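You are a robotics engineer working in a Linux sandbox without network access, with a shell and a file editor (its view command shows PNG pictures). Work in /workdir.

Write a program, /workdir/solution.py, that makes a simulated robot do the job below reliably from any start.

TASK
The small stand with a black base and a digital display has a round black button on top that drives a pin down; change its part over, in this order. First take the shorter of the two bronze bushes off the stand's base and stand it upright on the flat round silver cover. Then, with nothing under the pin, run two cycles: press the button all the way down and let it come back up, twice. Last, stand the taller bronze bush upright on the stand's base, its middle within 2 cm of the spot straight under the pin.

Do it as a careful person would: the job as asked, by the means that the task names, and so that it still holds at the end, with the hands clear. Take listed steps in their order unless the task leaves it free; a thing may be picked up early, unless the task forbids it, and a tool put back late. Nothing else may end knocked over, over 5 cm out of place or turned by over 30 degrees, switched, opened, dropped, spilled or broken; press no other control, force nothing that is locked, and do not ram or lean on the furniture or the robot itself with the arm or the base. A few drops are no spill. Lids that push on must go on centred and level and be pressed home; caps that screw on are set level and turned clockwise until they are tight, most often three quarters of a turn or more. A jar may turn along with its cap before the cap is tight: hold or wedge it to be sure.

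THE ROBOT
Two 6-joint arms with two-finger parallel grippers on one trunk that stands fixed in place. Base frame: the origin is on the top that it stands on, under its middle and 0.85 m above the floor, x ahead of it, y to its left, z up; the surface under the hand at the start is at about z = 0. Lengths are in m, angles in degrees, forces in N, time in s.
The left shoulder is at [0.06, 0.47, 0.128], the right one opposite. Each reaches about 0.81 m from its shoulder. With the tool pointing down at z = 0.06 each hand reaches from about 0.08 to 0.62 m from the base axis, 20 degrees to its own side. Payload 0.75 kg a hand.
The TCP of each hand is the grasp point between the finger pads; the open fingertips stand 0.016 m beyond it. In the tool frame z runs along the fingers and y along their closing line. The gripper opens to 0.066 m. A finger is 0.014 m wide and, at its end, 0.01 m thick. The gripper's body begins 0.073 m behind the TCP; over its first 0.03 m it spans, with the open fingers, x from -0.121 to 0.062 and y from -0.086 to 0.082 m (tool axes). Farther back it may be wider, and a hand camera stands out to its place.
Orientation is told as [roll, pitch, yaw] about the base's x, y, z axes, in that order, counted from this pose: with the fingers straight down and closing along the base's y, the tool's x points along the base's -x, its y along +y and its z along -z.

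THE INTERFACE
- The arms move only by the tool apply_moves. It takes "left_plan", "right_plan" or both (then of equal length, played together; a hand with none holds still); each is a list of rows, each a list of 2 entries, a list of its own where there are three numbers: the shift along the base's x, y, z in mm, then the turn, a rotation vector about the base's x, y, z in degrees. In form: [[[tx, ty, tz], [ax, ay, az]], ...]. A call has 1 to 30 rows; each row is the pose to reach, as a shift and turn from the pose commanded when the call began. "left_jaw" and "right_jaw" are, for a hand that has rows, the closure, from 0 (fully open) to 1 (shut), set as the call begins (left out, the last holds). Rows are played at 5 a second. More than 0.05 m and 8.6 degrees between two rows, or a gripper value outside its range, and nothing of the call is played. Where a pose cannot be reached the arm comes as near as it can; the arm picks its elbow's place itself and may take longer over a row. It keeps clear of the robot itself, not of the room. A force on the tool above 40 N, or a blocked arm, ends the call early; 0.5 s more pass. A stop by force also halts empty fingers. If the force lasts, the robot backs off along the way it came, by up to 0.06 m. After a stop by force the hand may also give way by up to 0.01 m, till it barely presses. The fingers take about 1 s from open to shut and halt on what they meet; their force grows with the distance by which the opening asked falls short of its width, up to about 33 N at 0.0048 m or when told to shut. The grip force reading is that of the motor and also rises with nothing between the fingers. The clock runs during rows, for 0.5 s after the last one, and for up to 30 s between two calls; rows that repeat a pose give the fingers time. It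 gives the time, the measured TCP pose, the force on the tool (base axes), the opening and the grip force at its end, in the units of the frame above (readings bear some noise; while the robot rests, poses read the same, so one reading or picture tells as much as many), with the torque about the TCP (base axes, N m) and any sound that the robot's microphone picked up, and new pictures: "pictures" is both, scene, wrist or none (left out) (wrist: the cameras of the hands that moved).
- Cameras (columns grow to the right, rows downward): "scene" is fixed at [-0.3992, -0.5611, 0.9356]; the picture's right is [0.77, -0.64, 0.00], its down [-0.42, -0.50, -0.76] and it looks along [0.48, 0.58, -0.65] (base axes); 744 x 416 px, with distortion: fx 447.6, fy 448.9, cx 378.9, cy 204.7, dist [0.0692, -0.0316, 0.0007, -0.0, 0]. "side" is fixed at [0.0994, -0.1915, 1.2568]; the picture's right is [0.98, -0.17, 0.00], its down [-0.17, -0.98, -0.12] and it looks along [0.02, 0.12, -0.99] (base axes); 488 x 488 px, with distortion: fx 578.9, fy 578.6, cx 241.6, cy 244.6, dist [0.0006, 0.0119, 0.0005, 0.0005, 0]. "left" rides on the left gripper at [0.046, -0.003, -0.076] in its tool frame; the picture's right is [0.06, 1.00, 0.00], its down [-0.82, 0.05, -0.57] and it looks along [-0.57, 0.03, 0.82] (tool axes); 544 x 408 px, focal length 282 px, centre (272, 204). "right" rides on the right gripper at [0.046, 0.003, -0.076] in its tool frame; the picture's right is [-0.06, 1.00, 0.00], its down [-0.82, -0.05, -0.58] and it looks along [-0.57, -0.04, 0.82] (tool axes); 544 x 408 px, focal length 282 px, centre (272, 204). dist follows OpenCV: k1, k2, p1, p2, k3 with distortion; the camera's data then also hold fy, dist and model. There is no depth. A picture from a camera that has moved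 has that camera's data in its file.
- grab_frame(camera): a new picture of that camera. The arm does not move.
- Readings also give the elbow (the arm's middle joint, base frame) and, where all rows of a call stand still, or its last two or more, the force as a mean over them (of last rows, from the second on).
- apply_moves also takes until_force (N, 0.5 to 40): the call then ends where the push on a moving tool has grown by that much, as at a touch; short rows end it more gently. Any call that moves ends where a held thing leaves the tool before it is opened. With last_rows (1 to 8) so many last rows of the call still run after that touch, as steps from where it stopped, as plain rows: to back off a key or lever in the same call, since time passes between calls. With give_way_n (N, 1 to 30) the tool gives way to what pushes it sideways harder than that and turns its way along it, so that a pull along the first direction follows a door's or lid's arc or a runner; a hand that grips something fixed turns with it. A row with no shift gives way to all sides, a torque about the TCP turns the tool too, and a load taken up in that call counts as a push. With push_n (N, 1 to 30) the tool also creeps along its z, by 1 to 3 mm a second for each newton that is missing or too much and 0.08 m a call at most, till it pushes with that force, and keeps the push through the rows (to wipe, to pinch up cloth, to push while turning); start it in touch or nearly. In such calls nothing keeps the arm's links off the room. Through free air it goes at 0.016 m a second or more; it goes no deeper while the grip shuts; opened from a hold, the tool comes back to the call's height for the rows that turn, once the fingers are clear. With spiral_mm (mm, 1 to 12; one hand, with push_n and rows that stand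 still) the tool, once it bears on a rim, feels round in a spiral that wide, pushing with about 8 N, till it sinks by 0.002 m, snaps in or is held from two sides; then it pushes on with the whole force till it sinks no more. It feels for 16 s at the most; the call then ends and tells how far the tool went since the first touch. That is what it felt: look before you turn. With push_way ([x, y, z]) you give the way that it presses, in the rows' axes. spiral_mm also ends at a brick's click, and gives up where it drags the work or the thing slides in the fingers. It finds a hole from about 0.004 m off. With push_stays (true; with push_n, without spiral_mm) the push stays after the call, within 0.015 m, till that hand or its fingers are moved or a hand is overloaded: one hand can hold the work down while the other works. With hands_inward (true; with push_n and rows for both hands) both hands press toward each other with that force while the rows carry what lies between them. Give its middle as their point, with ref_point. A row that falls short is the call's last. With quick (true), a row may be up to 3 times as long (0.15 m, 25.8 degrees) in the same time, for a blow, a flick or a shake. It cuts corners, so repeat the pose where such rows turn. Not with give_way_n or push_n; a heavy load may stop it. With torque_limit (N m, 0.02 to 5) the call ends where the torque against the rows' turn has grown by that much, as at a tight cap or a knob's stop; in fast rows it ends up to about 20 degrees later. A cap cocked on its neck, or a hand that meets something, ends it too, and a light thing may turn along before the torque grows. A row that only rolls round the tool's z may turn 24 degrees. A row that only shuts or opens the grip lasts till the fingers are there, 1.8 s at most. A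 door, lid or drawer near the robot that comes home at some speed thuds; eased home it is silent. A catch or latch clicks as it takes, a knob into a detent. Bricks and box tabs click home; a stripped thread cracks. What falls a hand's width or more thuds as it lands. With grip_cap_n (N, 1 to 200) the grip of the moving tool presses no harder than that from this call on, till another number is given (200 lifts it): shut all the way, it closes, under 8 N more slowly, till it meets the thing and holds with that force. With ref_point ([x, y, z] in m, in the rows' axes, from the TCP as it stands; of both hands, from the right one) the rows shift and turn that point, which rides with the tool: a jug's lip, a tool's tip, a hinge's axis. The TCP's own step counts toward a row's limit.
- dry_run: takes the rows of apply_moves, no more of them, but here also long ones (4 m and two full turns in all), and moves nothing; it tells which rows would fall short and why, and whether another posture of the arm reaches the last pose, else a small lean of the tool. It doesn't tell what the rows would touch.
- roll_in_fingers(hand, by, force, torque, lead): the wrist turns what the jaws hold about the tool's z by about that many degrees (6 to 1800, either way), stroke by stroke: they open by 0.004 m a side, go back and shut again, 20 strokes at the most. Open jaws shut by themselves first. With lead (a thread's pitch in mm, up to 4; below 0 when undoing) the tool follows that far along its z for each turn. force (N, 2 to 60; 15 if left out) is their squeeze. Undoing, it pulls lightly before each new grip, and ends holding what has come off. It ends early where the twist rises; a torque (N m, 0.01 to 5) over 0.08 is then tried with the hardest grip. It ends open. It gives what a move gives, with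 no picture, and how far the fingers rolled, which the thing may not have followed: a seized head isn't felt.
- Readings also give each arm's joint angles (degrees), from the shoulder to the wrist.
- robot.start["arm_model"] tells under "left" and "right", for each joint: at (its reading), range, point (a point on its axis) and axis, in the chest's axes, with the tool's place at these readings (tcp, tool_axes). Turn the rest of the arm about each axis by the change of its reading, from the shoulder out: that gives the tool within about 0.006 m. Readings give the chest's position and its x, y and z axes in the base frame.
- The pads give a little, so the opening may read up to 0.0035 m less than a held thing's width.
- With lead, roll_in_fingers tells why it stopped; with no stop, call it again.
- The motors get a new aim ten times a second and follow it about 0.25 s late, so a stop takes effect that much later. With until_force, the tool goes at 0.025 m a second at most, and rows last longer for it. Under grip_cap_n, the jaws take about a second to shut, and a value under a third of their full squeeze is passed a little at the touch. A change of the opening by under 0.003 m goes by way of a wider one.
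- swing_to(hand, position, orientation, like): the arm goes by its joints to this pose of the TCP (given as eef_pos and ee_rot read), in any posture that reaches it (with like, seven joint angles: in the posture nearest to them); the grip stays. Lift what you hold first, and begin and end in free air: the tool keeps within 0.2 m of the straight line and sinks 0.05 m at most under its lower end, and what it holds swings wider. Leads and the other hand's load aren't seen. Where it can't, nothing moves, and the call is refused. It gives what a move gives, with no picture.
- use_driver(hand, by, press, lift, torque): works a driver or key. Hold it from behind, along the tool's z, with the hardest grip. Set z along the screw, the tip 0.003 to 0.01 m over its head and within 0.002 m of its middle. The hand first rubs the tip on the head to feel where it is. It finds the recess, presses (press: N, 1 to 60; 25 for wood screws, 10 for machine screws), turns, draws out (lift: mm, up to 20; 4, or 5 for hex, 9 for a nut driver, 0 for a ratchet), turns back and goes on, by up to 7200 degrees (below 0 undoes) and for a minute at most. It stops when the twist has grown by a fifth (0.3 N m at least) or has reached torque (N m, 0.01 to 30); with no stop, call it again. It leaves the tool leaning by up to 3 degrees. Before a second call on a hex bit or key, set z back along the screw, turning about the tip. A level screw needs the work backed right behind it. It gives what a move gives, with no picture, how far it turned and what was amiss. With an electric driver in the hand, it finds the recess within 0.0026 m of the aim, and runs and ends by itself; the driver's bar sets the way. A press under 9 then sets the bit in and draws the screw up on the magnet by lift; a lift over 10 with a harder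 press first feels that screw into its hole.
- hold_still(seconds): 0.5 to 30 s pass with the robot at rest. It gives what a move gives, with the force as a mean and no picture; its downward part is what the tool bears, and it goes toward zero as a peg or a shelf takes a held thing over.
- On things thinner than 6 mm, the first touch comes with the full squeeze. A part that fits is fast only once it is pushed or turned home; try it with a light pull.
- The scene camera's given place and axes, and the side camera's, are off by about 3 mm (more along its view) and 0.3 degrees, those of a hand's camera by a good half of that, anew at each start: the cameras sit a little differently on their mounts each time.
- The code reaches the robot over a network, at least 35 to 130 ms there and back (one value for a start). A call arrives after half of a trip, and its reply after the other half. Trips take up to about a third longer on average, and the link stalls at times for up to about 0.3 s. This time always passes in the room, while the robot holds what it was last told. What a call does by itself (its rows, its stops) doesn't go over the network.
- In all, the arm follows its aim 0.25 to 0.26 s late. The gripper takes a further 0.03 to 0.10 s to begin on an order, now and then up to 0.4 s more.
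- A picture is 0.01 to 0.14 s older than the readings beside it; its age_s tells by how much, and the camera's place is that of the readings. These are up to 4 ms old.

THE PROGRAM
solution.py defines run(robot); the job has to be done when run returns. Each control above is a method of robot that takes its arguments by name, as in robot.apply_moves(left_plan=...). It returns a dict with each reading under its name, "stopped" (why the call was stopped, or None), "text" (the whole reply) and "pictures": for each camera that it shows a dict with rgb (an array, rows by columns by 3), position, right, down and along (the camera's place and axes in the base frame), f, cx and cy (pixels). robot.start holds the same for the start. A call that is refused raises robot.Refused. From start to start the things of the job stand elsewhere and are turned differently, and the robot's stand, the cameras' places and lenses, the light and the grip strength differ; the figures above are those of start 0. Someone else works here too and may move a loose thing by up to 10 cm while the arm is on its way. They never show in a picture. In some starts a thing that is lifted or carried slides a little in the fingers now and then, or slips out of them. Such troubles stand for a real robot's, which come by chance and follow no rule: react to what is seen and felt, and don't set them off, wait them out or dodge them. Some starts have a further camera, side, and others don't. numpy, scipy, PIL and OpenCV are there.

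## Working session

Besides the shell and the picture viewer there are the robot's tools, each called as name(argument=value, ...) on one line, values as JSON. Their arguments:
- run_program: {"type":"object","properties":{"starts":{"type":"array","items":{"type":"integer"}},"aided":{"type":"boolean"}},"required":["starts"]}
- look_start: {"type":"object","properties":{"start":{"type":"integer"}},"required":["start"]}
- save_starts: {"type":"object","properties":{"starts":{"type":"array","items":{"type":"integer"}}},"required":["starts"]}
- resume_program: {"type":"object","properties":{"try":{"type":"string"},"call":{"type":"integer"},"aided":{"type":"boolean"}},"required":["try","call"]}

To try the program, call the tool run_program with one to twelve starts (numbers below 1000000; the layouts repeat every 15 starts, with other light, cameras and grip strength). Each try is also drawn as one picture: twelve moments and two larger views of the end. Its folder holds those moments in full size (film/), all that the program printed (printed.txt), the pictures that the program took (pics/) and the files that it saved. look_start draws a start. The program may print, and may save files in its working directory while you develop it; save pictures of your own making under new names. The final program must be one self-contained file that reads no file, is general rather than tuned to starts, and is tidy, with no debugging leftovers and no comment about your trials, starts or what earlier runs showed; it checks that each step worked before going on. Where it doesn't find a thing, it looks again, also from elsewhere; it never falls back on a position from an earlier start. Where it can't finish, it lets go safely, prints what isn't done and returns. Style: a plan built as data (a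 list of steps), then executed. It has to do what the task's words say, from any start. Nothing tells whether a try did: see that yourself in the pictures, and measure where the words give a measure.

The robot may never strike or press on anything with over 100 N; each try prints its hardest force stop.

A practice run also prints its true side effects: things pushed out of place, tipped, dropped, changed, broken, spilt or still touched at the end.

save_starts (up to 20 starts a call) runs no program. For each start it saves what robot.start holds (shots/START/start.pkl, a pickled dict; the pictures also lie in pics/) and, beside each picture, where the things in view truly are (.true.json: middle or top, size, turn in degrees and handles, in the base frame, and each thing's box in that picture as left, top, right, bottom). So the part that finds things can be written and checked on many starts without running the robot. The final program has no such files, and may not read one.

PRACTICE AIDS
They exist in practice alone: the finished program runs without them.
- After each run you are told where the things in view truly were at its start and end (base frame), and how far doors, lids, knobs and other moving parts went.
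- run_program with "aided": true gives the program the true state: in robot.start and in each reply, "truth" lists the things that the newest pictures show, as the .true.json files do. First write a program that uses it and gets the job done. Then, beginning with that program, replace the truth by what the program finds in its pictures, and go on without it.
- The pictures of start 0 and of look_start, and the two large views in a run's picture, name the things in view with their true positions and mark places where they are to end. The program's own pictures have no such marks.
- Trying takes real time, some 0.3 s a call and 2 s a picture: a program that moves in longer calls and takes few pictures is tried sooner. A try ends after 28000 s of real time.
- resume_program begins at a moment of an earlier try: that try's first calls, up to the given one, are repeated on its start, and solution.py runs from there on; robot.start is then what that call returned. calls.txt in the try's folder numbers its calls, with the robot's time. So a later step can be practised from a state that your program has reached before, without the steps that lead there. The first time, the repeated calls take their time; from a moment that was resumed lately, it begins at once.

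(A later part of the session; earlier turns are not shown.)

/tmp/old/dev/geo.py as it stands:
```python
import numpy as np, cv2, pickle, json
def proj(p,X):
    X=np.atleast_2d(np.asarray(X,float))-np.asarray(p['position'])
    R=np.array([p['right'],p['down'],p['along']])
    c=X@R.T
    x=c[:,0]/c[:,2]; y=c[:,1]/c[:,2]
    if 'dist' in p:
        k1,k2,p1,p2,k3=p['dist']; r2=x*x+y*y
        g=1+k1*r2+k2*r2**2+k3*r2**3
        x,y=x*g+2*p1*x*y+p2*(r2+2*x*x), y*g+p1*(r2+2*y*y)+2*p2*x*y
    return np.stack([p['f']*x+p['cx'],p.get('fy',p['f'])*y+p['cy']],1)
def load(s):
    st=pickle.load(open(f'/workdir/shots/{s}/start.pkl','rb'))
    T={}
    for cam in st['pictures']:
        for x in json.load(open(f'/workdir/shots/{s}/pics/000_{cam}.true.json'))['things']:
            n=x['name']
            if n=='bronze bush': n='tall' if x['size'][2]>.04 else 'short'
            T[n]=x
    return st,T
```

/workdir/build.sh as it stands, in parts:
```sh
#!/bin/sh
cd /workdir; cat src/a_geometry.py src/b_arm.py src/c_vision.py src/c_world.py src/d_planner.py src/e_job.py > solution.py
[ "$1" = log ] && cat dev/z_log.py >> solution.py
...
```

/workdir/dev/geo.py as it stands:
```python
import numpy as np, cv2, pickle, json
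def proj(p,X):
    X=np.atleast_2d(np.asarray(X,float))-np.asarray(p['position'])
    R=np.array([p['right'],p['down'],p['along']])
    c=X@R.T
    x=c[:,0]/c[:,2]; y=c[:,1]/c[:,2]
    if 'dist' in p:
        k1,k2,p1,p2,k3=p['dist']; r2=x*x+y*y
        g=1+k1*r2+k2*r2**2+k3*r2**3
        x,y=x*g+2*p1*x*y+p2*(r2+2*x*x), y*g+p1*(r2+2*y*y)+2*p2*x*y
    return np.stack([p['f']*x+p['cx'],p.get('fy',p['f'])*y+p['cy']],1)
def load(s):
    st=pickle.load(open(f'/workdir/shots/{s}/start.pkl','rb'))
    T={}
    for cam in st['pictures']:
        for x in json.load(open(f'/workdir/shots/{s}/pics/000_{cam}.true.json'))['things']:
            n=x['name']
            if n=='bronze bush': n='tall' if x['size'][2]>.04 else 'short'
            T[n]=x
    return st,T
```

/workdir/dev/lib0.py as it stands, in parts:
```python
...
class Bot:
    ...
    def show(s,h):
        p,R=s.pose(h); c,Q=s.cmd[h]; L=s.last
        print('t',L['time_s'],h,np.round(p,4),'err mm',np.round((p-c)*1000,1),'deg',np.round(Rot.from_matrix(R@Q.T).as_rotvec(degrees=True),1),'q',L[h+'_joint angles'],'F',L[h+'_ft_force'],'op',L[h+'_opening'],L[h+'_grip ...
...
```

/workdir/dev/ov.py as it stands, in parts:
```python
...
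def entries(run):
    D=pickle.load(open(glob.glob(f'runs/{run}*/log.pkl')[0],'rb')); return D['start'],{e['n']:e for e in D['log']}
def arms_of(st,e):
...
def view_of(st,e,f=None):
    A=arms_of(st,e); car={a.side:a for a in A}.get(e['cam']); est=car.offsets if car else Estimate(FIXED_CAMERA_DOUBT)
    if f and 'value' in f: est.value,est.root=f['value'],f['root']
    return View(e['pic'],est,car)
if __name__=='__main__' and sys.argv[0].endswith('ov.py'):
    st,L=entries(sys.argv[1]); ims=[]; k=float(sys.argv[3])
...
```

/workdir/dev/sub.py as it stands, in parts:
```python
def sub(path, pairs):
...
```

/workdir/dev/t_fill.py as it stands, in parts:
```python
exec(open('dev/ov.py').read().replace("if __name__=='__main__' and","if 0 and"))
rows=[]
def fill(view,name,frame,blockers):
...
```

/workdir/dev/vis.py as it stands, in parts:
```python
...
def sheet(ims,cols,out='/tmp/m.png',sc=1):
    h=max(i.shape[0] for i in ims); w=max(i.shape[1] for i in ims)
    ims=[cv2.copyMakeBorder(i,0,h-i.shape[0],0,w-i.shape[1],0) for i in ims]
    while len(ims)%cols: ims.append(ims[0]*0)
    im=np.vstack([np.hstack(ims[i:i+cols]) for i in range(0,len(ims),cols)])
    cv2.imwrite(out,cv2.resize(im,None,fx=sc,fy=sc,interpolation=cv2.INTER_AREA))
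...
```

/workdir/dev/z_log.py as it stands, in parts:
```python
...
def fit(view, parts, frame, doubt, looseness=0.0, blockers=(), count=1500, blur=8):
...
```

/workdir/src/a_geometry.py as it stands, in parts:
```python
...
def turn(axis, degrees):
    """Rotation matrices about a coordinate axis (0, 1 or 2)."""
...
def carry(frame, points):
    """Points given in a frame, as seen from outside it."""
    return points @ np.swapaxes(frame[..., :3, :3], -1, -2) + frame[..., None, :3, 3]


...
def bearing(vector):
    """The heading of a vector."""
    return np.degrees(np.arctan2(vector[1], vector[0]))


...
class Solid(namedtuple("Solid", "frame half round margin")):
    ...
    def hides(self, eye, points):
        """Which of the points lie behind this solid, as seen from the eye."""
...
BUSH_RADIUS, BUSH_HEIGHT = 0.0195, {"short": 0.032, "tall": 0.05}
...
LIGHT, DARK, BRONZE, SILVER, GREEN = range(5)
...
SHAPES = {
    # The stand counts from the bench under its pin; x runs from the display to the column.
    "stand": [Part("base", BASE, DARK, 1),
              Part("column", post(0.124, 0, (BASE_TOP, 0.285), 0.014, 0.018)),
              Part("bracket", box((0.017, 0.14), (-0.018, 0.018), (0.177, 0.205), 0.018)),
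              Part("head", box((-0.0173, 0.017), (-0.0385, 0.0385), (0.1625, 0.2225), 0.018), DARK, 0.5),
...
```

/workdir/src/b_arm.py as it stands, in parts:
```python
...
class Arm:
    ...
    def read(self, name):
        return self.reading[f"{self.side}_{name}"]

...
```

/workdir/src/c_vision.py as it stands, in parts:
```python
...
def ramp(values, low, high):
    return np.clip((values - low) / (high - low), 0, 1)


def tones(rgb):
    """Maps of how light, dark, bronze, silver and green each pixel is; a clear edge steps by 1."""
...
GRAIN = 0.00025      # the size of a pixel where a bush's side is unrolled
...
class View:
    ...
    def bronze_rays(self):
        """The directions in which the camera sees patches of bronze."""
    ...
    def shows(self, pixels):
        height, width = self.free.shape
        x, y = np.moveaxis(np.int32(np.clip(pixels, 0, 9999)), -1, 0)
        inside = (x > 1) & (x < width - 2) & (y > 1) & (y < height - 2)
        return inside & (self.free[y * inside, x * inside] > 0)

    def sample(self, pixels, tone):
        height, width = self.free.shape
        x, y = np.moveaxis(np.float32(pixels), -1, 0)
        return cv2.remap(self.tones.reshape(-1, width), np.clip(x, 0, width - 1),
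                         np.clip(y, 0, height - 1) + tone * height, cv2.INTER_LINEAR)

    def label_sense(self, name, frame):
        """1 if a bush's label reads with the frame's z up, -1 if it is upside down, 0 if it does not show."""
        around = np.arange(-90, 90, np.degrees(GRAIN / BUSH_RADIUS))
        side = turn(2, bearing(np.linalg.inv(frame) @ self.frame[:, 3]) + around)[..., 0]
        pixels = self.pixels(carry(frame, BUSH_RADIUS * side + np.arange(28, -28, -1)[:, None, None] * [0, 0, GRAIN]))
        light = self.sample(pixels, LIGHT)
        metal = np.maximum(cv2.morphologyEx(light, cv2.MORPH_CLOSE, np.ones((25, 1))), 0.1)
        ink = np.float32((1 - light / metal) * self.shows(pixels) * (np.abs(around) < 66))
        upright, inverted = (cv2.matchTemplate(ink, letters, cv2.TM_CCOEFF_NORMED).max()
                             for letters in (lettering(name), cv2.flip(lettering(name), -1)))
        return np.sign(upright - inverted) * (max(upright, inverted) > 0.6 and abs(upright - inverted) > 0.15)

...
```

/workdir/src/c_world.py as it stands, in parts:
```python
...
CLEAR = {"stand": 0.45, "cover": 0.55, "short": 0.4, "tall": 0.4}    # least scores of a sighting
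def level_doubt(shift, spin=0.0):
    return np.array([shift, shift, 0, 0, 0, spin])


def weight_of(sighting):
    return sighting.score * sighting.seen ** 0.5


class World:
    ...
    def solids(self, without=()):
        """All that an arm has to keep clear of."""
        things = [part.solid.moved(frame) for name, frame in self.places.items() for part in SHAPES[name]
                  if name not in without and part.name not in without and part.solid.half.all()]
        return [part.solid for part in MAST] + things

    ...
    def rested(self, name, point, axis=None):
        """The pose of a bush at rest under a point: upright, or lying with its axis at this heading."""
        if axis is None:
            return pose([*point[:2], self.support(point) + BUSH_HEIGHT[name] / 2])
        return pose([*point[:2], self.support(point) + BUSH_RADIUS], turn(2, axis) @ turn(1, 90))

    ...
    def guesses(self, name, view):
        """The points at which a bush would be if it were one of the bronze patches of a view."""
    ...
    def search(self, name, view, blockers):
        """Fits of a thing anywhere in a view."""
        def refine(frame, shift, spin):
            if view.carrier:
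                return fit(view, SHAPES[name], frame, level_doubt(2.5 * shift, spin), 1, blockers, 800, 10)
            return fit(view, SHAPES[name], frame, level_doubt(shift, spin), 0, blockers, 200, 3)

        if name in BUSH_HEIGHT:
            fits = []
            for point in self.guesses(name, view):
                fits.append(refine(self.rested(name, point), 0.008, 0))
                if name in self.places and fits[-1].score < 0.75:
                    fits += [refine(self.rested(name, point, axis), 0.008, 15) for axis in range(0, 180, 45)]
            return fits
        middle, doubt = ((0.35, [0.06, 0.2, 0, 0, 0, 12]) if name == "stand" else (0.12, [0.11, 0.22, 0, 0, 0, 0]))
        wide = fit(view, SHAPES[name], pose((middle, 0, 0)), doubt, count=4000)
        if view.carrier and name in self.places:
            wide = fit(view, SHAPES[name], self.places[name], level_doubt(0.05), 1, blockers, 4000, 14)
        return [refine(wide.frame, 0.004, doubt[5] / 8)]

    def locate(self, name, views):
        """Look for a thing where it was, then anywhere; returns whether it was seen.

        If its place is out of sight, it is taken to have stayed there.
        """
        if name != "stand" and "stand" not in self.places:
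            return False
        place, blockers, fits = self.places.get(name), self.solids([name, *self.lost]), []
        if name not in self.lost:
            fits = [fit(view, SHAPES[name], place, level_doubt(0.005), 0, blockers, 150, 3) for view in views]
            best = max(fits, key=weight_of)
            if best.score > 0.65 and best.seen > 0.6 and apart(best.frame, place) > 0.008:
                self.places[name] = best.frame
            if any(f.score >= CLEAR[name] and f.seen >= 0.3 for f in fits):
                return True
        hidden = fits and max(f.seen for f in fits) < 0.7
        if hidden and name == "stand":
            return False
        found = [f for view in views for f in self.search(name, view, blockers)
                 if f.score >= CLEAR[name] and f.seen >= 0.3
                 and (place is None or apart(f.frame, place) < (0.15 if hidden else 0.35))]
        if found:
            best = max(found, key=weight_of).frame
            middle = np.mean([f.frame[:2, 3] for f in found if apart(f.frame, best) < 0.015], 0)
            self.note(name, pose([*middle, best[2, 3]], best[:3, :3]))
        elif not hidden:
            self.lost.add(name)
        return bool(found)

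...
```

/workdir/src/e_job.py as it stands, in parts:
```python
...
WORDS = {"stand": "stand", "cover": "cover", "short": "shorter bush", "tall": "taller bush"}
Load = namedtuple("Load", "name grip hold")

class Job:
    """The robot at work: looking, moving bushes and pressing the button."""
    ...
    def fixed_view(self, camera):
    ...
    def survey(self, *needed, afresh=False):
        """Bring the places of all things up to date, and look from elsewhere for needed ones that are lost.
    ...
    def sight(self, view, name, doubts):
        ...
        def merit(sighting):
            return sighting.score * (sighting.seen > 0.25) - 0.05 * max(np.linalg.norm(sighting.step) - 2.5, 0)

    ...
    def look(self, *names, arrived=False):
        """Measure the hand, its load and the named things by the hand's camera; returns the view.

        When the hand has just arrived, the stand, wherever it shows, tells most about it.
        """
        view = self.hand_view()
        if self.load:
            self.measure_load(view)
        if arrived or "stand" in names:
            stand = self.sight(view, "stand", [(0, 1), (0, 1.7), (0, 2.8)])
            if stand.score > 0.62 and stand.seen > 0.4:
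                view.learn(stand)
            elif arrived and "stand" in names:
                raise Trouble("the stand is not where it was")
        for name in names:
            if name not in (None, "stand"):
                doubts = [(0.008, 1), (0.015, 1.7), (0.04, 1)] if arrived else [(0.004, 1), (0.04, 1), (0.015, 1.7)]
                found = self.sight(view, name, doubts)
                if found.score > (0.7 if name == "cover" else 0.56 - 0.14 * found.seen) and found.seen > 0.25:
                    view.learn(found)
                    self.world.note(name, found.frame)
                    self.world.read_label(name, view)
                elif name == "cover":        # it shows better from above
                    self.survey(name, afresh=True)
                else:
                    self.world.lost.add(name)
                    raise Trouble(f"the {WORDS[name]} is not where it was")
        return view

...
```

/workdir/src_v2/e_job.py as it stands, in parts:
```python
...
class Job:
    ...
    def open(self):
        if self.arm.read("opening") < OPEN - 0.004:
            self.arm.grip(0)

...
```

```bash
cd /workdir; cat > dev/t_fill3.py <<'E'
import pickle,numpy as np,collections
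R=pickle.load(open('/tmp/fill.pkl','rb'))
r=[x for x in R if x[2] in('scene','side') and x[4]>=.4 and x[5]>=.3]
bad=[x for x in r if x[6]>.035 and x[7]>.03 and x[10]>.6]
seen=set()
for x in sorted(bad,key=lambda x:-x[4]*x[5]**.5):
    if (x[0],x[3]) in seen: continue
    seen.add((x[0],x[3])); print('   ',x[0],x[1],x[2],x[3],'w %.2f sc %.2f seen %.2f err %.0f tilt %.0f fill %.2f vis %.2f'%(x[4]*x[5]**.5,x[4],x[5],x[6]*1000,x[8],x[10],x[11]))
best=collections.defaultdict(list)
for x in r:
    if x[6]<.02: best[x[0],x[1],x[3]].append(x)
a=np.array([[m[4]*m[5]**.5,m[4],m[5],m[10]] for m in (max(v,key=lambda x:x[4]*x[5]**.5) for v in best.values())])
print(len(a),np.percentile(a,[1,5,10,25,50],axis=0).round(2))
E
python3 dev/t_fill3.py; python3 dev/sum.py 024_start1 e | head -40 | cut -c1-230 | sed -n 1,22p
```

```text
    024_start4 20 scene short w 0.54 sc 0.54 seen 1.00 err 250 tilt 0 fill 0.65 vis 1.00
    021_start1 9 scene short w 0.44 sc 0.44 seen 1.00 err 473 tilt 0 fill 0.88 vis 1.00
    016_start9 1 scene tall w 0.43 sc 0.43 seen 1.00 err 456 tilt 0 fill 0.69 vis 1.00
    020_start9 1 scene tall w 0.43 sc 0.43 seen 1.00 err 456 tilt 0 fill 0.69 vis 1.00
    023_start4 10 scene short w 0.41 sc 0.54 seen 0.59 err 274 tilt 90 fill 1.00 vis 0.67
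    016_start14 1 scene tall w 0.41 sc 0.41 seen 1.00 err 421 tilt 0 fill 0.65 vis 1.00
    020_start14 1 scene tall w 0.41 sc 0.41 seen 1.00 err 421 tilt 0 fill 0.65 vis 1.00
    020_start13 6 side short w 0.40 sc 0.40 seen 1.00 err 225 tilt 0 fill 0.76 vis 1.00
    021_start4 21 scene tall w 0.39 sc 0.57 seen 0.46 err 354 tilt 90 fill 0.96 vis 0.55
    021_start1 32 side tall w 0.38 sc 0.45 seen 0.74 err 374 tilt 90 fill 0.76 vis 0.36
    024_start12 49 scene tall w 0.38 sc 0.60 seen 0.39 err 190 tilt 90 fill 0.80 vis 0.53
    023_start1 11 side short w 0.37 sc 0.43 seen 0.76 err 252 tilt 90 fill 0.79 vis 0.41
    024_start4 30 scene tall w 0.36 sc 0.53 seen 0.47 err 318 tilt 90 fill 0.96 vis 0.56
    016_start9 33 scene short w 0.36 sc 0.65 seen 0.32 err 261 tilt 0 fill 1.00 vis 0.07
    024_start12 42 scene short w 0.35 sc 0.58 seen 0.38 err 327 tilt 0 fill 0.84 vis 0.47
    022_start8 55 side short w 0.32 sc 0.50 seen 0.41 err 461 tilt 90 fill 1.00 vis 0.44
    022_start8 26 side tall w 0.28 sc 0.49 seen 0.33 err 303 tilt 90 fill 1.00 vis 0.34
    021_start2 10 side short w 0.27 sc 0.46 seen 0.35 err 338 tilt 0 fill 0.85 vis 0.20
    023_start2 11 side short w 0.27 sc 0.45 seen 0.35 err 259 tilt 0 fill 0.81 vis 0.20
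1074 [[0.28 0.45 0.33 0.12]
 [0.45 0.59 0.43 0.59]
 [0.51 0.69 0.52 0.84]
 [0.68 0.76 0.8  0.99]
 [0.85 0.86 1.   1.  ]]
024_start1 
  PICK short right r0.79 h0. l63. [2:st.90 sh.90(-2,-1,0)] [3:sh.81(-4,-0,0)] [4:sh.86(-4,0,0)] [5:sh.84(-4,-0,0)] 
  !! harness: dropped 
  PICK short right r0.53 h-179.113 l-27. [10:sh.87(-9,2,0)] labe-0.0 
  !! there is no room to take the shorter bush this way 
  PICK short right* r0.40 h177.529 l-30. [12:sh.88(-10,2,0)] labe-0.0 [13:sh.85(-10,2,0)] labe-0.0 [14:sh.79(-9,2,0)] labe0.0 [15:sh.88(-9,2,-1)] 
  PUT None h90. l-30. [17:sh.90(-12,0,-0)] [18:sh.89(-11,0,-0)] [19:sh.88(-11,1,-1)] lowe-0.8 [20:sh.90(-10,2,0)] labe-0.0 
  PICK short right r1.00 h1.199 l-35. [22:sh.78(-9,3,0)] labe0.0 [23:sh.74(-10,2,0)] labe-0.0 [24:sh.87(-10,2,0)] labe0.0 [25:sh.70(-9,2,1)] 
  PUT None h10. l55. [27:sh.87(-5,-3,-0) st.76] [28:sh.74(-5,-2,0)] [29:sh.71(-5,-1,1)] lowe0.7 [30:st.72 sh.89(-5,-1,0)] labe0.0 
  INSPECT short [32:st.76 sh.86(-6,-0,0)] labe-0.0 [33:sh.92(-7,2,0)] labe-1.0 
  PICK short right r1.00 h-40. l-35. [34:sh.52(-12,12,0)] [35:sh.50(-8,2,0)] [36:sh.56(-9,2,0)] [37:sh.38(-7,-0,-15)] 
  PUT None h0. l55. [39:sh.35(-9,-0,1) st.75] [40:sh.37(-7,0,1)] [41:sh.50(-8,2,1)] SLID3.1 lowe0.6 [42:st.75 sh.66(-5,-1,0)] 
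  PICK short right r1.00 h-0.282 l-27. [44:sh.73(-10,0,0)] [45:sh.81(-9,0,0)] [46:sh.88(-10,1,0)] [47:sh.90(-9,1,-1)] NOGO NOGO NOGO NOGO 
  PUT cover h-10. l63. [49:sh.73(-7,0,2) st.74 co.91(-4,-1,0)] [50:sh.90(-6,1,0) co.91(-5,-0,0)] [51:sh.90(-5,0,0)] lowe-0.1 [52:st.60 sh.86(-4,-1,0) co.93(-5,-0,0)]
024_start12 
  PICK short right r0.79 h0. l63. [2:st.89 sh.90(-5,0,0)] [3:sh.76(-6,-0,0)] [4:sh.87(-6,-0,0)] [5:sh.90(-6,-0,0)] 
  !! harness: dropped 
  PICK short right r1.00 h89.422 l10. [9:st.59 sh.91(-2,-1,0)] labe-0.0 
  !! the shorter bush lies otherwise than planned 
  PICK short right r1.00 h-73.642 l10. [11:sh.80(-4,5,0)] labe0.0 [12:sh.85(-4,5,0)] labe0.0 [13:sh.86(-3,4,0)] labe-0.0 [14:sh.91(-4,4,0)] 
  PUT None h45. l10. [16:sh.89(-2,2,2)] [17:sh.91(-2,1,2)] [18:sh.90(-1,2,2)] lowe0.6 [19:st.73 sh.83(-3,-2,0)] labe0.0 
  PICK short right r1.00 h135.847 l-35. [21:sh.77(-2,-2,0)] labe-0.0 [22:sh.75(-3,-1,0)] labe-0.0 [23:sh.79(-3,-1,0)] labe-0.0 [24:sh.72(-3,0,-0)] 
```

```bash
cd /workdir; python3 - <<'E'
exec(open('dev/ov.py').read().replace("if __name__=='__main__' and","if 0 and"))
st,L=entries('024_start1/'[:-1]+'/../024_start1'); ims=[]
for n in(34,36,39):
    e=L[n]; v=view_of(st,e); ims.append(e['pic']['rgb'][...,::-1].copy())
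for n in(34,36,39):
    e=L[n]; v=view_of(st,e); ims.append(cv2.cvtColor(np.uint8(np.clip(v.tones[BRONZE]*110,0,255)),cv2.COLOR_GRAY2BGR))
sheet(ims,3,sc=.8)
E
```

```text
(no output)
```

View /tmp/m.png

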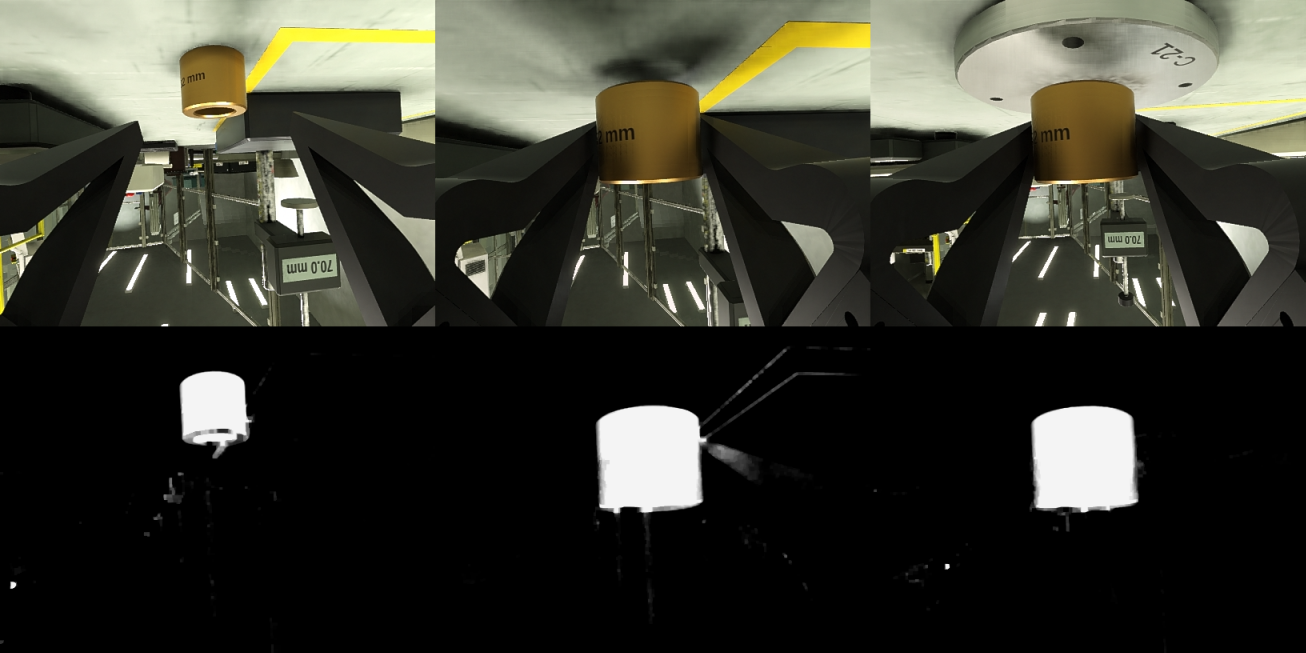

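```bash
cd /workdir; python3 dev/ov.py 024_start1/../024_start1 3 0.8 33 34 35 36 37 39; sed -n '/^pic 33 /,/^pic 38 /p' runs/024_start1/log.txt | cut -c1-160 | grep -v "^ go"
```

```text
pic 33 right t=-1.0
   fit stand  W sc 0.00 seen 0.00 at [ 0.33  -0.284  0.   ] d [0. 0. 0.] tilt 0 step 0.0 ERR [-2.8 -0.2  0. ]
   fit short  W sc 0.92 seen 1.00 at [ 0.042 -0.234  0.016] d [-0.8  2.7  0. ] tilt 0 step 0.2 ERR [-6.7  2.4  0. ]
   label -1.0
   offsets [ 0.8 -0.3 -0.4  1.   2.3  1.1]
 grip r 0.066 -> 0.0659
 may_go True
 travel True [ 43.6 -29.1 146.7  36.2  69.3  68. ] F [6.1, 8.5, -0.4] t=284.3
PICK short right r1.00 [  0.042  -0.234   0.024 -40.    -35.   ]
LOOK ('short',) {'arrived': True}
pic 34 right t=-1.0
   fit stand  W sc 0.41 seen 0.03 at [ 0.33  -0.284  0.   ] d [0. 0. 0.] tilt 0 step 2.0 ERR [-2.8 -0.2  0. ]
   fit short  W sc 0.51 seen 1.00 at [ 0.041 -0.234  0.016] d [-1.4 -0.5  0. ] tilt 0 step 0.4 ERR [-8.1  1.9  0. ]
   fit short  W sc 0.46 seen 1.00 at [ 0.037 -0.221  0.016] d [-5.4 12.7  0. ] tilt 0 step 2.9 ERR [-12.1  15.1   0. ]
   fit short  W sc 0.52 seen 1.00 at [ 0.037 -0.224  0.016] d [-5.4  9.9  0. ] tilt 0 step 2.1 ERR [-12.1  12.3   0. ]
   fit short  W sc 0.50 seen 1.00 at [ 0.038 -0.234  0.016] d [ 6.8 -2.3  0. ] tilt 0 step 0.5 ERR [-11.2   2.1   0. ]
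   fit short  W sc 0.36 seen 1.00 at [ 0.04  -0.229  0.019] d [9.  2.3 0. ] tilt 90 step 1.1 ERR [-9.1  6.6  3.5]
   fit short  W sc 0.33 seen 1.00 at [ 0.034 -0.227  0.019] d [3.5 4.7 0. ] tilt 90 step 1.9 ERR [-14.5   9.    3.5]
   fit short  W sc 0.40 seen 1.00 at [ 0.033 -0.23   0.019] d [2.  1.4 0. ] tilt 90 step 1.9 ERR [-16.    5.7   3.5]
   fit short  W sc 0.45 seen 1.00 at [ 0.039 -0.229  0.019] d [7.9 3.  0. ] tilt 90 step 1.8 ERR [-10.1   7.3   3.5]
   fit short  W sc 0.49 seen 1.00 at [ 0.041 -0.235  0.016] d [-11.3  10.3   0. ] tilt 0 step 0.3 ERR [-7.8  0.8  0. ]
   fit short  W sc 0.37 seen 1.00 at [ 0.042 -0.231  0.019] d [-10.2  15.    0. ] tilt 90 step 1.3 ERR [-6.7  5.4  3.5]
   fit short  W sc 0.37 seen 1.00 at [ 0.044 -0.238  0.019] d [-8.3  7.8  0. ] tilt 90 step 0.2 ERR [-4.8 -1.8  3.5]
   fit short  W sc 0.37 seen 1.00 at [ 0.038 -0.235  0.019] d [-14.5  10.8   0. ] tilt 90 step 1.1 ERR [-11.    1.2   3.5]
   fit short  W sc 0.46 seen 1.00 at [ 0.041 -0.229  0.019] d [-11.9  16.4   0. ] tilt 90 step 1.7 ERR [-8.4  6.9  3.5]
   fit short  W sc 0.11 seen 0.77 at [ 0.17  -0.37   0.016] d [5.8 4.7 0. ] tilt 0 step 0.5 ERR [ 121.4 -133.5    0. ]
   fit short  W sc 0.25 seen 0.83 at [ 0.171 -0.373  0.019] d [6.8 1.3 0. ] tilt 90 step 0.3 ERR [ 122.5 -136.9    3.5]
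   fit short  W sc 0.20 seen 1.00 at [ 0.159 -0.37   0.019] d [-5.6  4.3  0. ] tilt 90 step 0.7 ERR [ 110.  -133.9    3.5]
   fit short  W sc 0.26 seen 0.77 at [ 0.149 -0.363  0.019] d [-15.9  11.    0. ] tilt 90 step 0.4 ERR [  99.8 -127.2    3.5]
   fit short  W sc 0.25 seen 0.77 at [ 0.149 -0.364  0.019] d [-15.5  10.6   0. ] tilt 90 step 0.5 ERR [ 100.2 -127.6    3.5]
   offsets [ 0.7 -0.3 -0.6  1.1  2.2  1. ]
 grip r 0.066 -> 0.0659
LOOK ('short',) {'arrived': False}
pic 35 right t=-1.0
   fit short  W sc 0.50 seen 1.00 at [ 0.041 -0.235  0.016] d [ 0.  -0.4  0. ] tilt 0 step 0.3 ERR [-8.1  1.5  0. ]
   fit short  W sc 0.49 seen 1.00 at [ 0.04  -0.235  0.016] d [-0.5 -1.3  0. ] tilt 0 step 0.5 ERR [-8.7  0.6  0. ]
   fit short  W sc 0.47 seen 1.00 at [ 0.041 -0.233  0.016] d [0.5 1.5 0. ] tilt 0 step 0.7 ERR [-7.6  3.3  0. ]
   fit short  W sc 0.80 seen 0.15 at [ 0.121 -0.1    0.016] d [11.2 20.1  0. ] tilt 0 step 0.5 ERR [ 71.8 136.3   0. ]
   fit short  W sc 0.49 seen 1.00 at [ 0.04  -0.235  0.016] d [ 7.6 -6.7  0. ] tilt 0 step 0.3 ERR [-8.8  1.   0. ]
   fit short  W sc 0.33 seen 1.00 at [ 0.042 -0.229  0.019] d [ 9.6 -0.9  0. ] tilt 90 step 1.8 ERR [-6.8  6.8  3.5]
   fit short  W sc 0.28 seen 1.00 at [ 0.042 -0.23   0.019] d [ 9.  -2.2  0. ] tilt 90 step 0.3 ERR [-7.4  5.5  3.5]
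   fit short  W sc 0.27 seen 1.00 at [ 0.048 -0.23   0.019] d [15.  -1.4  0. ] tilt 90 step 1.3 ERR [-1.4  6.3  3.5]
   fit short  W sc 0.32 seen 1.00 at [ 0.046 -0.229  0.019] d [13.5 -0.6  0. ] tilt 90 step 1.2 ERR [-2.9  7.2  3.5]
   fit short  W sc 0.41 seen 1.00 at [ 0.04  -0.236  0.016] d [-11.1   7.7   0. ] tilt 0 step 0.4 ERR [-8.5 -0.   0. ]
   fit short  W sc 0.33 seen 1.00 at [ 0.044 -0.23   0.019] d [-8.  13.6  0. ] tilt 90 step 1.6 ERR [-5.5  5.8  3.5]
   fit short  W sc 0.23 seen 1.00 at [ 0.04  -0.235  0.019] d [-11.7   9.1   0. ] tilt 90 step 1.0 ERR [-9.1  1.3  3.5]
   fit short  W sc 0.28 seen 1.00 at [ 0.042 -0.234  0.019] d [-9.3 10.   0. ] tilt 90 step 1.4 ERR [-6.7  2.3  3.5]
   fit short  W sc 0.30 seen 1.00 at [ 0.047 -0.229  0.019] d [-4.7 14.3  0. ] tilt 90 step 1.0 ERR [-2.1  6.6  3.5]
   offsets [ 0.7 -0.2 -0.5  1.1  2.   1. ]
LOOK ('short',) {'arrived': False}
pic 36 right t=-1.0
   fit short  W sc 0.55 seen 1.00 at [ 0.04  -0.234  0.016] d [-0.5  0.   0. ] tilt 0 step 0.8 ERR [-8.6  1.5  0. ]
   fit short  W sc 0.54 seen 1.00 at [ 0.04  -0.235  0.016] d [-1.1 -0.2  0. ] tilt 0 step 0.7 ERR [-9.2  1.2  0. ]
   fit short  W sc 0.56 seen 1.00 at [ 0.04  -0.235  0.016] d [-1.2  0.   0. ] tilt 0 step 1.1 ERR [-9.3  1.5  0. ]
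   fit short  W sc 0.51 seen 1.00 at [ 0.04  -0.234  0.016] d [-2.3 -0.3  0. ] tilt 0 step 0.2 ERR [-8.9  1.7  0. ]
   fit short  W sc 0.26 seen 1.00 at [ 0.044 -0.233  0.019] d [1.2 0.6 0. ] tilt 90 step 0.9 ERR [-5.4  2.6  3.5]
   fit short  W sc 0.24 seen 1.00 at [ 0.043 -0.232  0.019] d [0.7 2.4 0. ] tilt 90 step 1.1 ERR [-6.   4.4  3.5]
   fit short  W sc 0.25 seen 1.00 at [ 0.045 -0.235  0.019] d [ 2.6 -0.6  0. ] tilt 90 step 2.0 ERR [-4.1  1.3  3.5]
   fit short  W sc 0.28 seen 1.00 at [ 0.046 -0.232  0.019] d [3.9 1.9 0. ] tilt 90 step 2.3 ERR [-2.8  3.9  3.5]
   offsets [ 0.7  0.2 -0.5  0.9  1.9  0.6]
 grip r 0 -> 0.0376
pic 37 right t=-1.0
   fit short  W sc 0.38 seen 0.85 at [ 0.039 -0.237  0.01 ] d [  0.5  -1.3 -14.8] tilt 1 ERR [ -7.4  -0.1 -14.7]
   hold [-4.6  0.   6.6] slid 0.0 tilt 0.1
SURVEY
pic 38 scene t=-1.0
```

View /tmp/m.png

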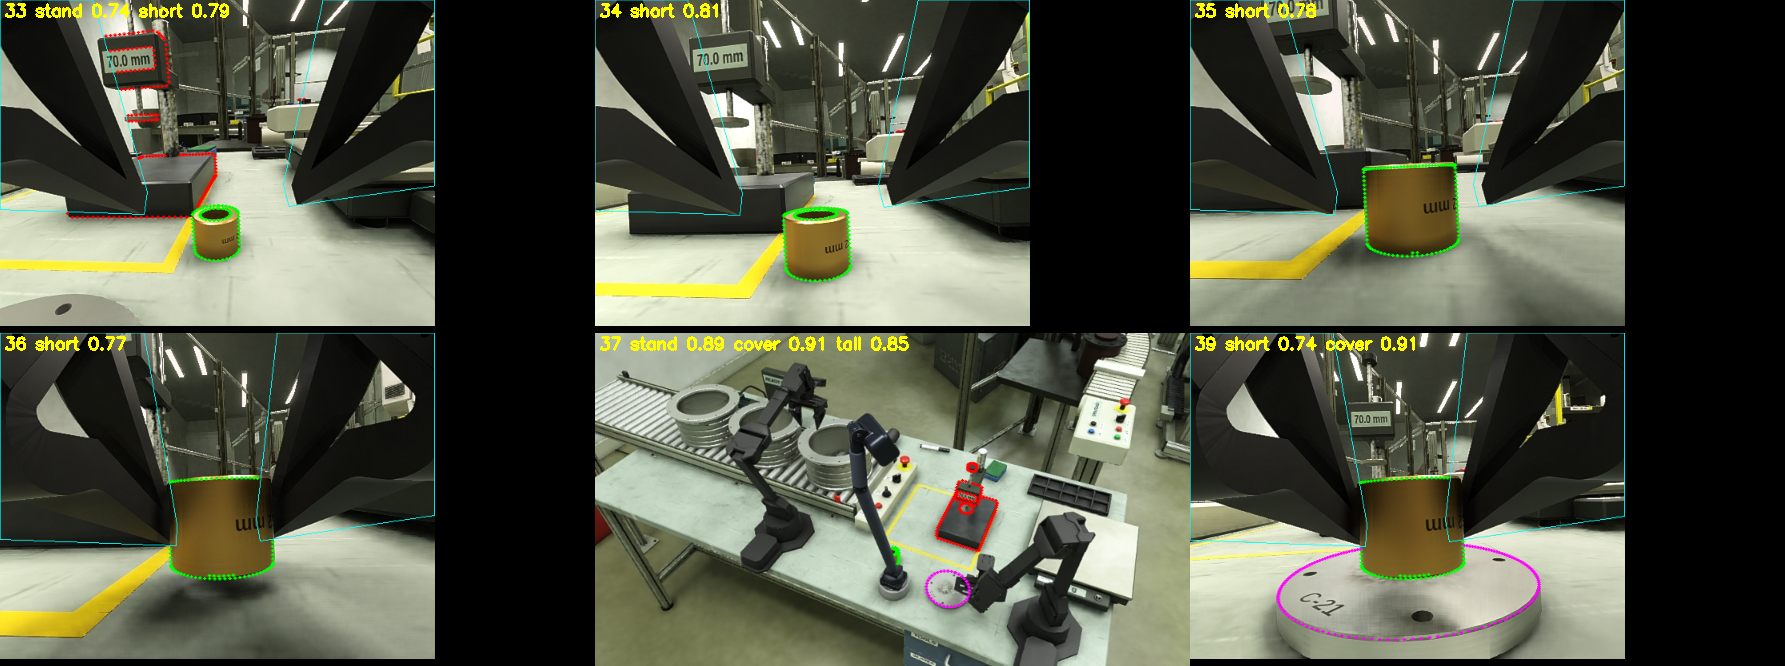

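```bash
cd /workdir; cp -r src src_v5; sed -i "s#glob.glob(f'runs/{run}\*/log.pkl')\[0\]#sorted(glob.glob(f'runs/{run}*/log.pkl'),key=len)[0]#" dev/ov.py; cat dev/t_survey.py; cat dev/t_label.py; cat dev/sub.py
```

```text
exec(open('dev/vis.py').read())
cams=sys.argv[1].split(','); ring=[.325,.225,.325,.325,.425,.325,.425,.475,.425,.225,.375,.325,.425,.325,.225]
for s in eval(sys.argv[2]):
    st,T=load(s); st['pictures']={c:st['pictures'][c] for c in cams}; t=time.time()
    rb=types.SimpleNamespace(start=st,grab_frame=lambda camera:st); j=Job(rb); j.survey(); t1=time.time()-t; P=dict(j.world.places); L=set(j.world.lost); j.survey(); t2=time.time()-t-t1
    tr=dict(stand=T['gauge table']['top'],cover=T['bearing cover']['centre'],short=T['short']['centre'],tall=T['tall']['centre'])
    n=j.world.neighbours[0]
    print('%2d'%s,*['%s %3.0f %3.0f |'%(k[:2],*((P[k][:2,3]-tr[k][:2])*1000)) if k in P else k+' LOST |' for k in tr],'yaw %.1f'%step_of(P['stand'])[5],'edge %3.0f'%((n.frame[1,3]-n.half[1]-(ring[s%15]-.238-.036))*1000),j.world.lost-L or '',[k for k in P if apart(P[k],j.world.places[k])>.001] or '','%.1f %.1f'%(t1,t2))
exec(open('dev/t_unwrap.py').read())
print(cv2.__version__)
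GRAIN=0.00025
def lettering(name):
    words=[]
    for word,size in ((f"{1000*BUSH_HEIGHT[name]:.0f}",(30,19)),("mm",(46,14))):
        ink=cv2.putText(np.zeros((120,260),np.uint8),word,(20,95),cv2.FONT_HERSHEY_SIMPLEX,3,255,TH)
        x,y,w,h=cv2.boundingRect(ink)
        words.append(np.pad(cv2.resize(ink[y:y+h,x:x+w],size,interpolation=cv2.INTER_AREA),((23-size[1],4),(5,5))))
    return cv2.GaussianBlur(np.float32(np.hstack(words)),(0,0),BL)
def scores(v,frame,name):
    eye=carry(np.linalg.inv(frame),v.frame[None,:3,3])[0]; a0=np.degrees(np.arctan2(eye[1],eye[0]))
    ang=a0+np.arange(-90,90,np.degrees(GRAIN/BUSH_RADIUS)); z=np.arange(.007,-.007,-GRAIN)
    P=BUSH_RADIUS*turn(2,ang)[None,:,:,0]+z[:,None,None]*[0,0,1]
    px=v.pixels(carry(frame,P.reshape(-1,3))).reshape(*P.shape[:2],2)
    u=v.sample(px,LIGHT); bg=cv2.morphologyEx(u,cv2.MORPH_CLOSE,np.ones((25,1)))
    ink=np.float32((1-u/np.maximum(bg,.1))*v.shows(px)*(np.abs(ang-a0)<66))
    T=lettering(name)
    return [cv2.matchTemplate(ink,np.ascontiguousarray(t),cv2.TM_CCOEFF_NORMED).max() for t in (T,T[::-1,::-1])],np.percentile(ink,98),np.linalg.norm(eye),np.degrees(np.arcsin(abs(unit(eye)[2])))
S=list(samples(sys.argv[1:]))
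for TH,BL in((9,1.),(12,1.),(12,1.6),(15,1.3)):
    R=np.array([[*s[0],*s[1:]] for s in (scores(v,fr,name) for d,n,name,v,fr,e in S)])
    d=R[:,0]-R[:,1]
    print(TH,BL,len(R),'up>.6:',(R[:,0]>.6).sum(),'up>.7',(R[:,0]>.7).sum(),'diff>.1',(d>.1).sum(),'diff>.15',(d>.15).sum(),'wrong',np.sort(d)[:6].round(2),'at',R[np.argsort(d)[:6],1].round(2), 'wrong with >.55', np.sort(d[R[:,1]>.55])[:4].round(2))
TH,BL=12,1.
R=np.array([[*s[0],*s[1:]] for s in (scores(v,fr,name) for d,n,name,v,fr,e in S)])
im=np.full((500,1000,3),255,np.uint8)
for r in R:
    c=(0,0,255) if r[4]>35 else (255,0,0) if r[3]<.16 else (0,150,0)
    cv2.circle(im,(int(r[0]*500),int(500-r[1]*500)),2,c,-1); cv2.circle(im,(500+int(r[0]*500),int(500-r[2]*500)),2,c,-1)
cv2.line(im,(0,500),(500,0),(0,0,0)); cv2.imwrite('/tmp/m.png',im)
def sub(path, pairs):
    s=open(path).read()
    for a,b in pairs:
        if isinstance(a,tuple):
            i=s.index(a[0]); j=s.index(a[1],i); s=s[:i]+b+s[j:]
        else:
            assert s.count(a)>=1,(path,a); s=s.replace(a,b)
    open(path,'w').write(s)
```

```bash
cd /workdir; python3 - <<'E'
exec(open('dev/sub.py').read())
sub('src/c_vision.py',[('''    def label_sense(self, name, frame):
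        """1 if a bush's label reads with the frame's z up, -1 if it is upside down, 0 if it does not show."""
        around = np.arange(-90, 90, np.degrees(GRAIN / BUSH_RADIUS))
        side = turn(2, bearing(np.linalg.inv(frame) @ self.frame[:, 3]) + around)[..., 0]
        pixels = self.pixels(carry(frame, BUSH_RADIUS * side + np.arange(28, -28, -1)[:, None, None] * [0, 0, GRAIN]))
''','''    def near_side(self, frame, around, heights):
        """Points on the side of a bush: so many degrees round from the camera, so far over its middle."""
        ring = turn(2, bearing(np.linalg.inv(frame) @ self.frame[:, 3]) + around)[..., 0]
        return carry(frame, BUSH_RADIUS * ring + heights[:, None, None] * [0, 0, 1])

    def bronze_share(self, frame, blockers):
        """How much of what should be in sight of a bush's side looks bronze."""
        points = self.near_side(frame, np.linspace(-70, 70, 15), np.linspace(-0.012, 0.012, 7))
        pixels = self.pixels(points)
        seen = self.shows(pixels) & ~np.any([solid.hides(self.frame[:3, 3], points) for solid in blockers], 0)
        return np.sum(self.sample(pixels, BRONZE)[seen] > 0.5) / max(seen.sum(), 1)

    def label_sense(self, name, frame):
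        """1 if a bush's label reads with the frame's z up, -1 if it is upside down, 0 if it does not show."""
        around = np.arange(-90, 90, np.degrees(GRAIN / BUSH_RADIUS))
        pixels = self.pixels(self.near_side(frame, around, GRAIN * np.arange(28, -28, -1)))
''')])
sub('src/c_world.py',[('''            return fits
''','''            return fits if view.carrier else [f._replace(score=f.score * view.bronze_share(f.frame, blockers))
                                              for f in fits]
'''),
('''                 if f.score >= CLEAR[name] and f.seen >= 0.3
                 and (place is None''','''                 if weight_of(f) >= (0.6 if hidden else CLEAR[name])
                 and (place is None''')])
sub('src/e_job.py',[("return sighting.score * (sighting.seen > 0.25) -","return sighting.score * (sighting.seen > IN_SIGHT[name]) -"),
('''                if found.score > (0.7 if name == "cover" else 0.56 - 0.14 * found.seen) and found.seen > 0.25:''',
'''                if found.score > (0.7 if name == "cover" else 0.56 - 0.14 * found.seen) and found.seen > IN_SIGHT[name]:'''),
('''Load = namedtuple''','''IN_SIGHT = {"stand": 0.25, "cover": 0.25, "short": 0.5, "tall": 0.5}     # least shares, for a hand's camera
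Load = namedtuple''')])
E
export OMP_NUM_THREADS=1; python3 dev/t_survey.py scene "range(0,40,2)" > /tmp/a.txt 2>&1 & python3 dev/t_survey.py scene "range(1,40,2)" > /tmp/b.txt 2>&1; wait; sort -n /tmp/a.txt /tmp/b.txt
```

```text
 0 st   0  -3 | co  -1  -2 | sh   0  -2 | ta   1   1 | yaw 0.1 edge  -1   3.9 0.9
 1 st  -3  -0 | co  -2  -0 | sh  -3  -0 | ta   0  -0 | yaw 0.0 edge  -0   3.9 0.8
 2 st  -8  -2 | co  -7   0 | sh  -7  -2 | ta  -5  -1 | yaw 0.7 edge  -2   3.7 0.9
 3 st  -2  -2 | co  -3  -3 | sh  -1  -2 | ta   1  -0 | yaw -0.5 edge  -2   3.7 0.9
 4 st   0  -2 | co  -1  -2 | sh  -0  -2 | ta  -1  -1 | yaw -0.5 edge  -1   4.1 0.9
 5 st -12  -4 | co  -8   1 | sh -11  -2 | ta  -6  -2 | yaw 0.3 edge  -3   3.8 0.8
 6 st  -3   6 | co  -1   2 | sh  -3   5 | ta  -3   5 | yaw -0.0 edge   2   3.6 0.8
 7 st  -1  -1 | co  -2  -1 | sh   0   1 | ta  -1   0 | yaw 0.8 edge   0   3.8 0.8
 8 st   2   1 | co   0  -2 | sh   2   0 | ta  -0   1 | yaw -0.3 edge   2   3.6 0.9
 9 st  -2  -1 | co  -1  -1 | sh  -2  -2 | ta  -2  -2 | yaw -0.6 edge  -2   3.8 0.9
10 st  -3  -0 | co  -2  -1 | sh  -3  -0 | ta  -2  -1 | yaw 0.1 edge  -1   4.2 0.8
11 st  -4  -3 | co  -4  -2 | sh  -5  -3 | ta  -2  -4 | yaw 2.4 edge  -2   3.8 0.9
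12 st  -6   1 | co  -4  -1 | sh  -6   1 | ta  -1  -1 | yaw 0.6 edge -196   4.2 0.9
13 st  -1  -2 | co  -4  -3 | sh  -2  -3 | ta  -3  -2 | yaw 0.3 edge  -1   4.5 0.9
14 st  -2  -1 | co  -2  -1 | sh  -2  -1 | ta  -1  -2 | yaw -0.1 edge  -1   3.9 1.0
15 st  -4  -1 | co  -3  -1 | sh  -3  -1 | tall LOST | yaw 0.3 edge  -1   3.7 0.9
16 st  -5  -0 | co  -5  -0 | sh  -5  -0 | ta  -4  -0 | yaw 0.3 edge  -1   3.8 0.9
17 st  -0   2 | co  -3  -0 | sh  -1   2 | ta  -3   1 | yaw 0.2 edge   2   4.0 0.9
18 st  -3   1 | co  -3   5 | sh  -3   3 | ta  -3   5 | yaw -0.7 edge   4   3.7 0.9
19 st  -5  -0 | co  -5  -0 | sh  -5   1 | ta  -3   0 | yaw -0.1 edge  -2   4.0 0.9
20 st  -6  -4 | co  -4  -2 | sh  -7  -3 | ta  -4  -3 | yaw 0.2 edge  -3   3.7 0.8
21 st  -1   2 | co  -1   1 | sh  -1   2 | ta  -2   4 | yaw -2.0 edge   2   3.7 0.9
22 st  -1  -3 | co  -1  -3 | sh  -1  -2 | ta  -1  -2 | yaw 0.1 edge  -3   3.5 0.8
23 st  -6  -5 | co  -5  -4 | sh  -4  -4 | ta  -3  -3 | yaw 0.3 edge  -5   3.6 0.9
24 st  -3   0 | co  -1  -1 | sh  -3   0 | ta  -3  -1 | yaw 0.2 edge  -1   3.5 0.8
25 st  -9   1 | co  -5   1 | sh  -8   2 | ta  -4   0 | yaw 0.2 edge -197   3.8 0.9
26 st  -2  -1 | co  -3  -3 | sh  -2  -1 | ta  -2  -0 | yaw 0.5 edge  -1   4.5 0.9
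27 st  -2  -3 | co  -2  -2 | sh  -2  -2 | ta  -2  -2 | yaw 1.4 edge  -2   3.6 0.8
28 st  -4   2 | co  -3  -1 | sh  -3  -0 | ta  -3  -3 | yaw 0.2 edge  -1   3.7 0.8
29 st  -5  -0 | co  -4  -0 | sh  -4  -0 | ta  -3  -2 | yaw 0.4 edge   0   3.6 0.8
30 st  -4   1 | co  -3   1 | sh  -3   1 | ta  -2   0 | yaw 1.1 edge   0   3.8 0.9
31 st  -3   1 | co  -2  -0 | sh  -3   1 | ta  -2  -0 | yaw 0.1 edge   0   3.8 0.9
32 st  -5  -3 | co  -4  -1 | sh  -5  -3 | ta  -4  -2 | yaw 0.5 edge  -3   3.8 0.9
33 st  -3  -1 | co  -2  -2 | sh  -2  -1 | ta  -1  -2 | yaw 0.3 edge  -2   3.8 0.9
34 st  -3  -2 | co  -4  -2 | sh  -3  -2 | ta  -3  -1 | yaw -0.5 edge  -1   4.3 0.8
35 st  -6  -5 | co  -5  -2 | sh  -7  -4 | ta  -4  -5 | yaw 0.2 edge  -3   3.7 0.9
36 st  -3   4 | co  -2   2 | sh  -4   3 | ta  -4   5 | yaw 2.3 edge   3   3.5 0.8
37 st  -1  -1 | co  -1  -1 | sh  -0   1 | ta  -2  -1 | yaw 1.2 edge  -1   3.7 0.9
38 st  -2  -0 | co  -1  -1 | sh  -3  -0 | ta  -3  -0 | yaw -0.0 edge  -1   3.6 0.9
39 st  -4  -0 | co  -1  -0 | sh  -4  -1 | ta  -2  -0 | yaw -0.5 edge  -1   4.1 0.9
```

```bash
cd /workdir; export OMP_NUM_THREADS=1; for i in $(seq 0 39); do ls shots/$i/pics | grep -q side || echo -n "$i "; done; echo; cat > /tmp/t.py <<'E'
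exec(open('dev/vis.py').read())
for s in (15,0,30):
    st,T=load(s); st['pictures']={'scene':st['pictures']['scene']}
    rb=types.SimpleNamespace(start=st,grab_frame=lambda camera:st); j=Job(rb); j.survey(); v=j.fixed_view('scene'); W=j.world
    W.places.pop('tall',None); B=W.solids(['tall'])
    print(s,T['tall']['centre'],len(v.bronze_rays()))
    for p in W.guesses('tall',v):
        f=fit(v,SHAPES['tall'],W.rested('tall',p),level_doubt(.008),0,B,200,3); print('  ',f.frame[:3,3],'%.2f %.2f %.2f'%(f.score,f.seen,v.bronze_share(f.frame,B)))
E
python3 /tmp/t.py
```

```text
15 [0.069, 0.074, 0.025] 5
   [0.07  0.074 0.025] 0.73 0.46 0.80
0 [0.069, 0.074, 0.025] 6
   [0.265 0.022 0.025] 0.19 0.91 0.65
   [0.07  0.075 0.025] 0.89 0.74 0.97
30 [0.069, 0.074, 0.025] 6
   [ 0.365 -0.293  0.025] 0.27 1.00 0.40
   [0.067 0.074 0.025] 0.89 0.74 1.00
```

```bash
cd /workdir; export OMP_NUM_THREADS=1; python3 - <<'E'
exec(open('dev/sub.py').read())
sub('src/c_vision.py',[('''    def bronze_share(self, frame, blockers):
        """How much of what should be in sight of a bush's side looks bronze."""''','''    def filled(self, frame, blockers):
        """From 0 to 1, how well bronze fills what should be in sight of a bush's side."""'''),
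("        return np.sum(self.sample(pixels, BRONZE)[seen] > 0.5) / max(seen.sum(), 1)","        return ramp(np.sum(self.sample(pixels, BRONZE)[seen] > 0.5) / max(seen.sum(), 1), 0.2, 0.8)")])
sub('src/c_world.py',[('''            return fits if view.carrier else [f._replace(score=f.score * view.bronze_share(f.frame, blockers))
                                              for f in fits]
''','''            return [f if view.carrier else f._replace(score=f.score * view.filled(f.frame, blockers)) for f in fits]
''')])
E
python3 dev/t_survey.py scene "[15]"; cat dev/t_unwrap.py
```

```text
15 st  -4  -1 | co  -3  -1 | sh  -3  -1 | ta   1   0 | yaw 0.3 edge  -1   1.9 0.4
exec(open('dev/ov.py').read().split("if __name__")[0])
def samples(prefixes):
    for d in sorted(x for p in prefixes for x in glob.glob('runs/'+p+'*')):
        try: st,L=entries(d[5:]+'/../'+d[5:])
        except Exception as ex: continue
        for n,e in L.items():
            if e['cam'] in('left','right'):
                for name in BUSH_HEIGHT:
                    fs=[f for f in e['fits'] if f['name']==name and 'value' in f]
                    if fs:
                        f=max(fs,key=lambda f:f['fit'][0])
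                        if f['fit'][0]>.5 and f['fit'][1]>.3:
                            v=view_of(st,e,f); v.learn(Sighting(*f['fit'])); yield d[5:],n,name,v,f['fit'][2],e
def unwrap(v,frame,res=.0002,span=75,half=.008):
    eye=carry(np.linalg.inv(frame),v.frame[None,:3,3])[0]; a0=np.degrees(np.arctan2(eye[1],eye[0]))
    ang=a0+np.arange(-span,span,np.degrees(res/BUSH_RADIUS)); z=np.arange(half,-half,-res)
    P=BUSH_RADIUS*turn(2,ang)[None,:,:,0]+z[:,None,None]*[0,0,1]
    px=v.pixels(carry(frame,P.reshape(-1,3))).reshape(*P.shape[:2],2)
    return v.sample(px,LIGHT)*40,np.linalg.norm(eye)
if __name__=='__main__' and sys.argv[0].endswith('t_unwrap.py'):
    ims=[]
    for d,n,name,v,fr,e in samples(sys.argv[1:]):
        u,dist=unwrap(v,fr)
        if dist<.105 and not e['load']:
            im=cv2.cvtColor(np.uint8(np.clip(u/np.percentile(u,90)*220,0,255)),cv2.COLOR_GRAY2BGR); cv2.putText(im,'%s %d %s'%(d[2:],n,name[0]),(2,10),0,.35,(0,255,255),1); ims.append(im)
    print(len(ims)); sheet(ims[:50],5)
```

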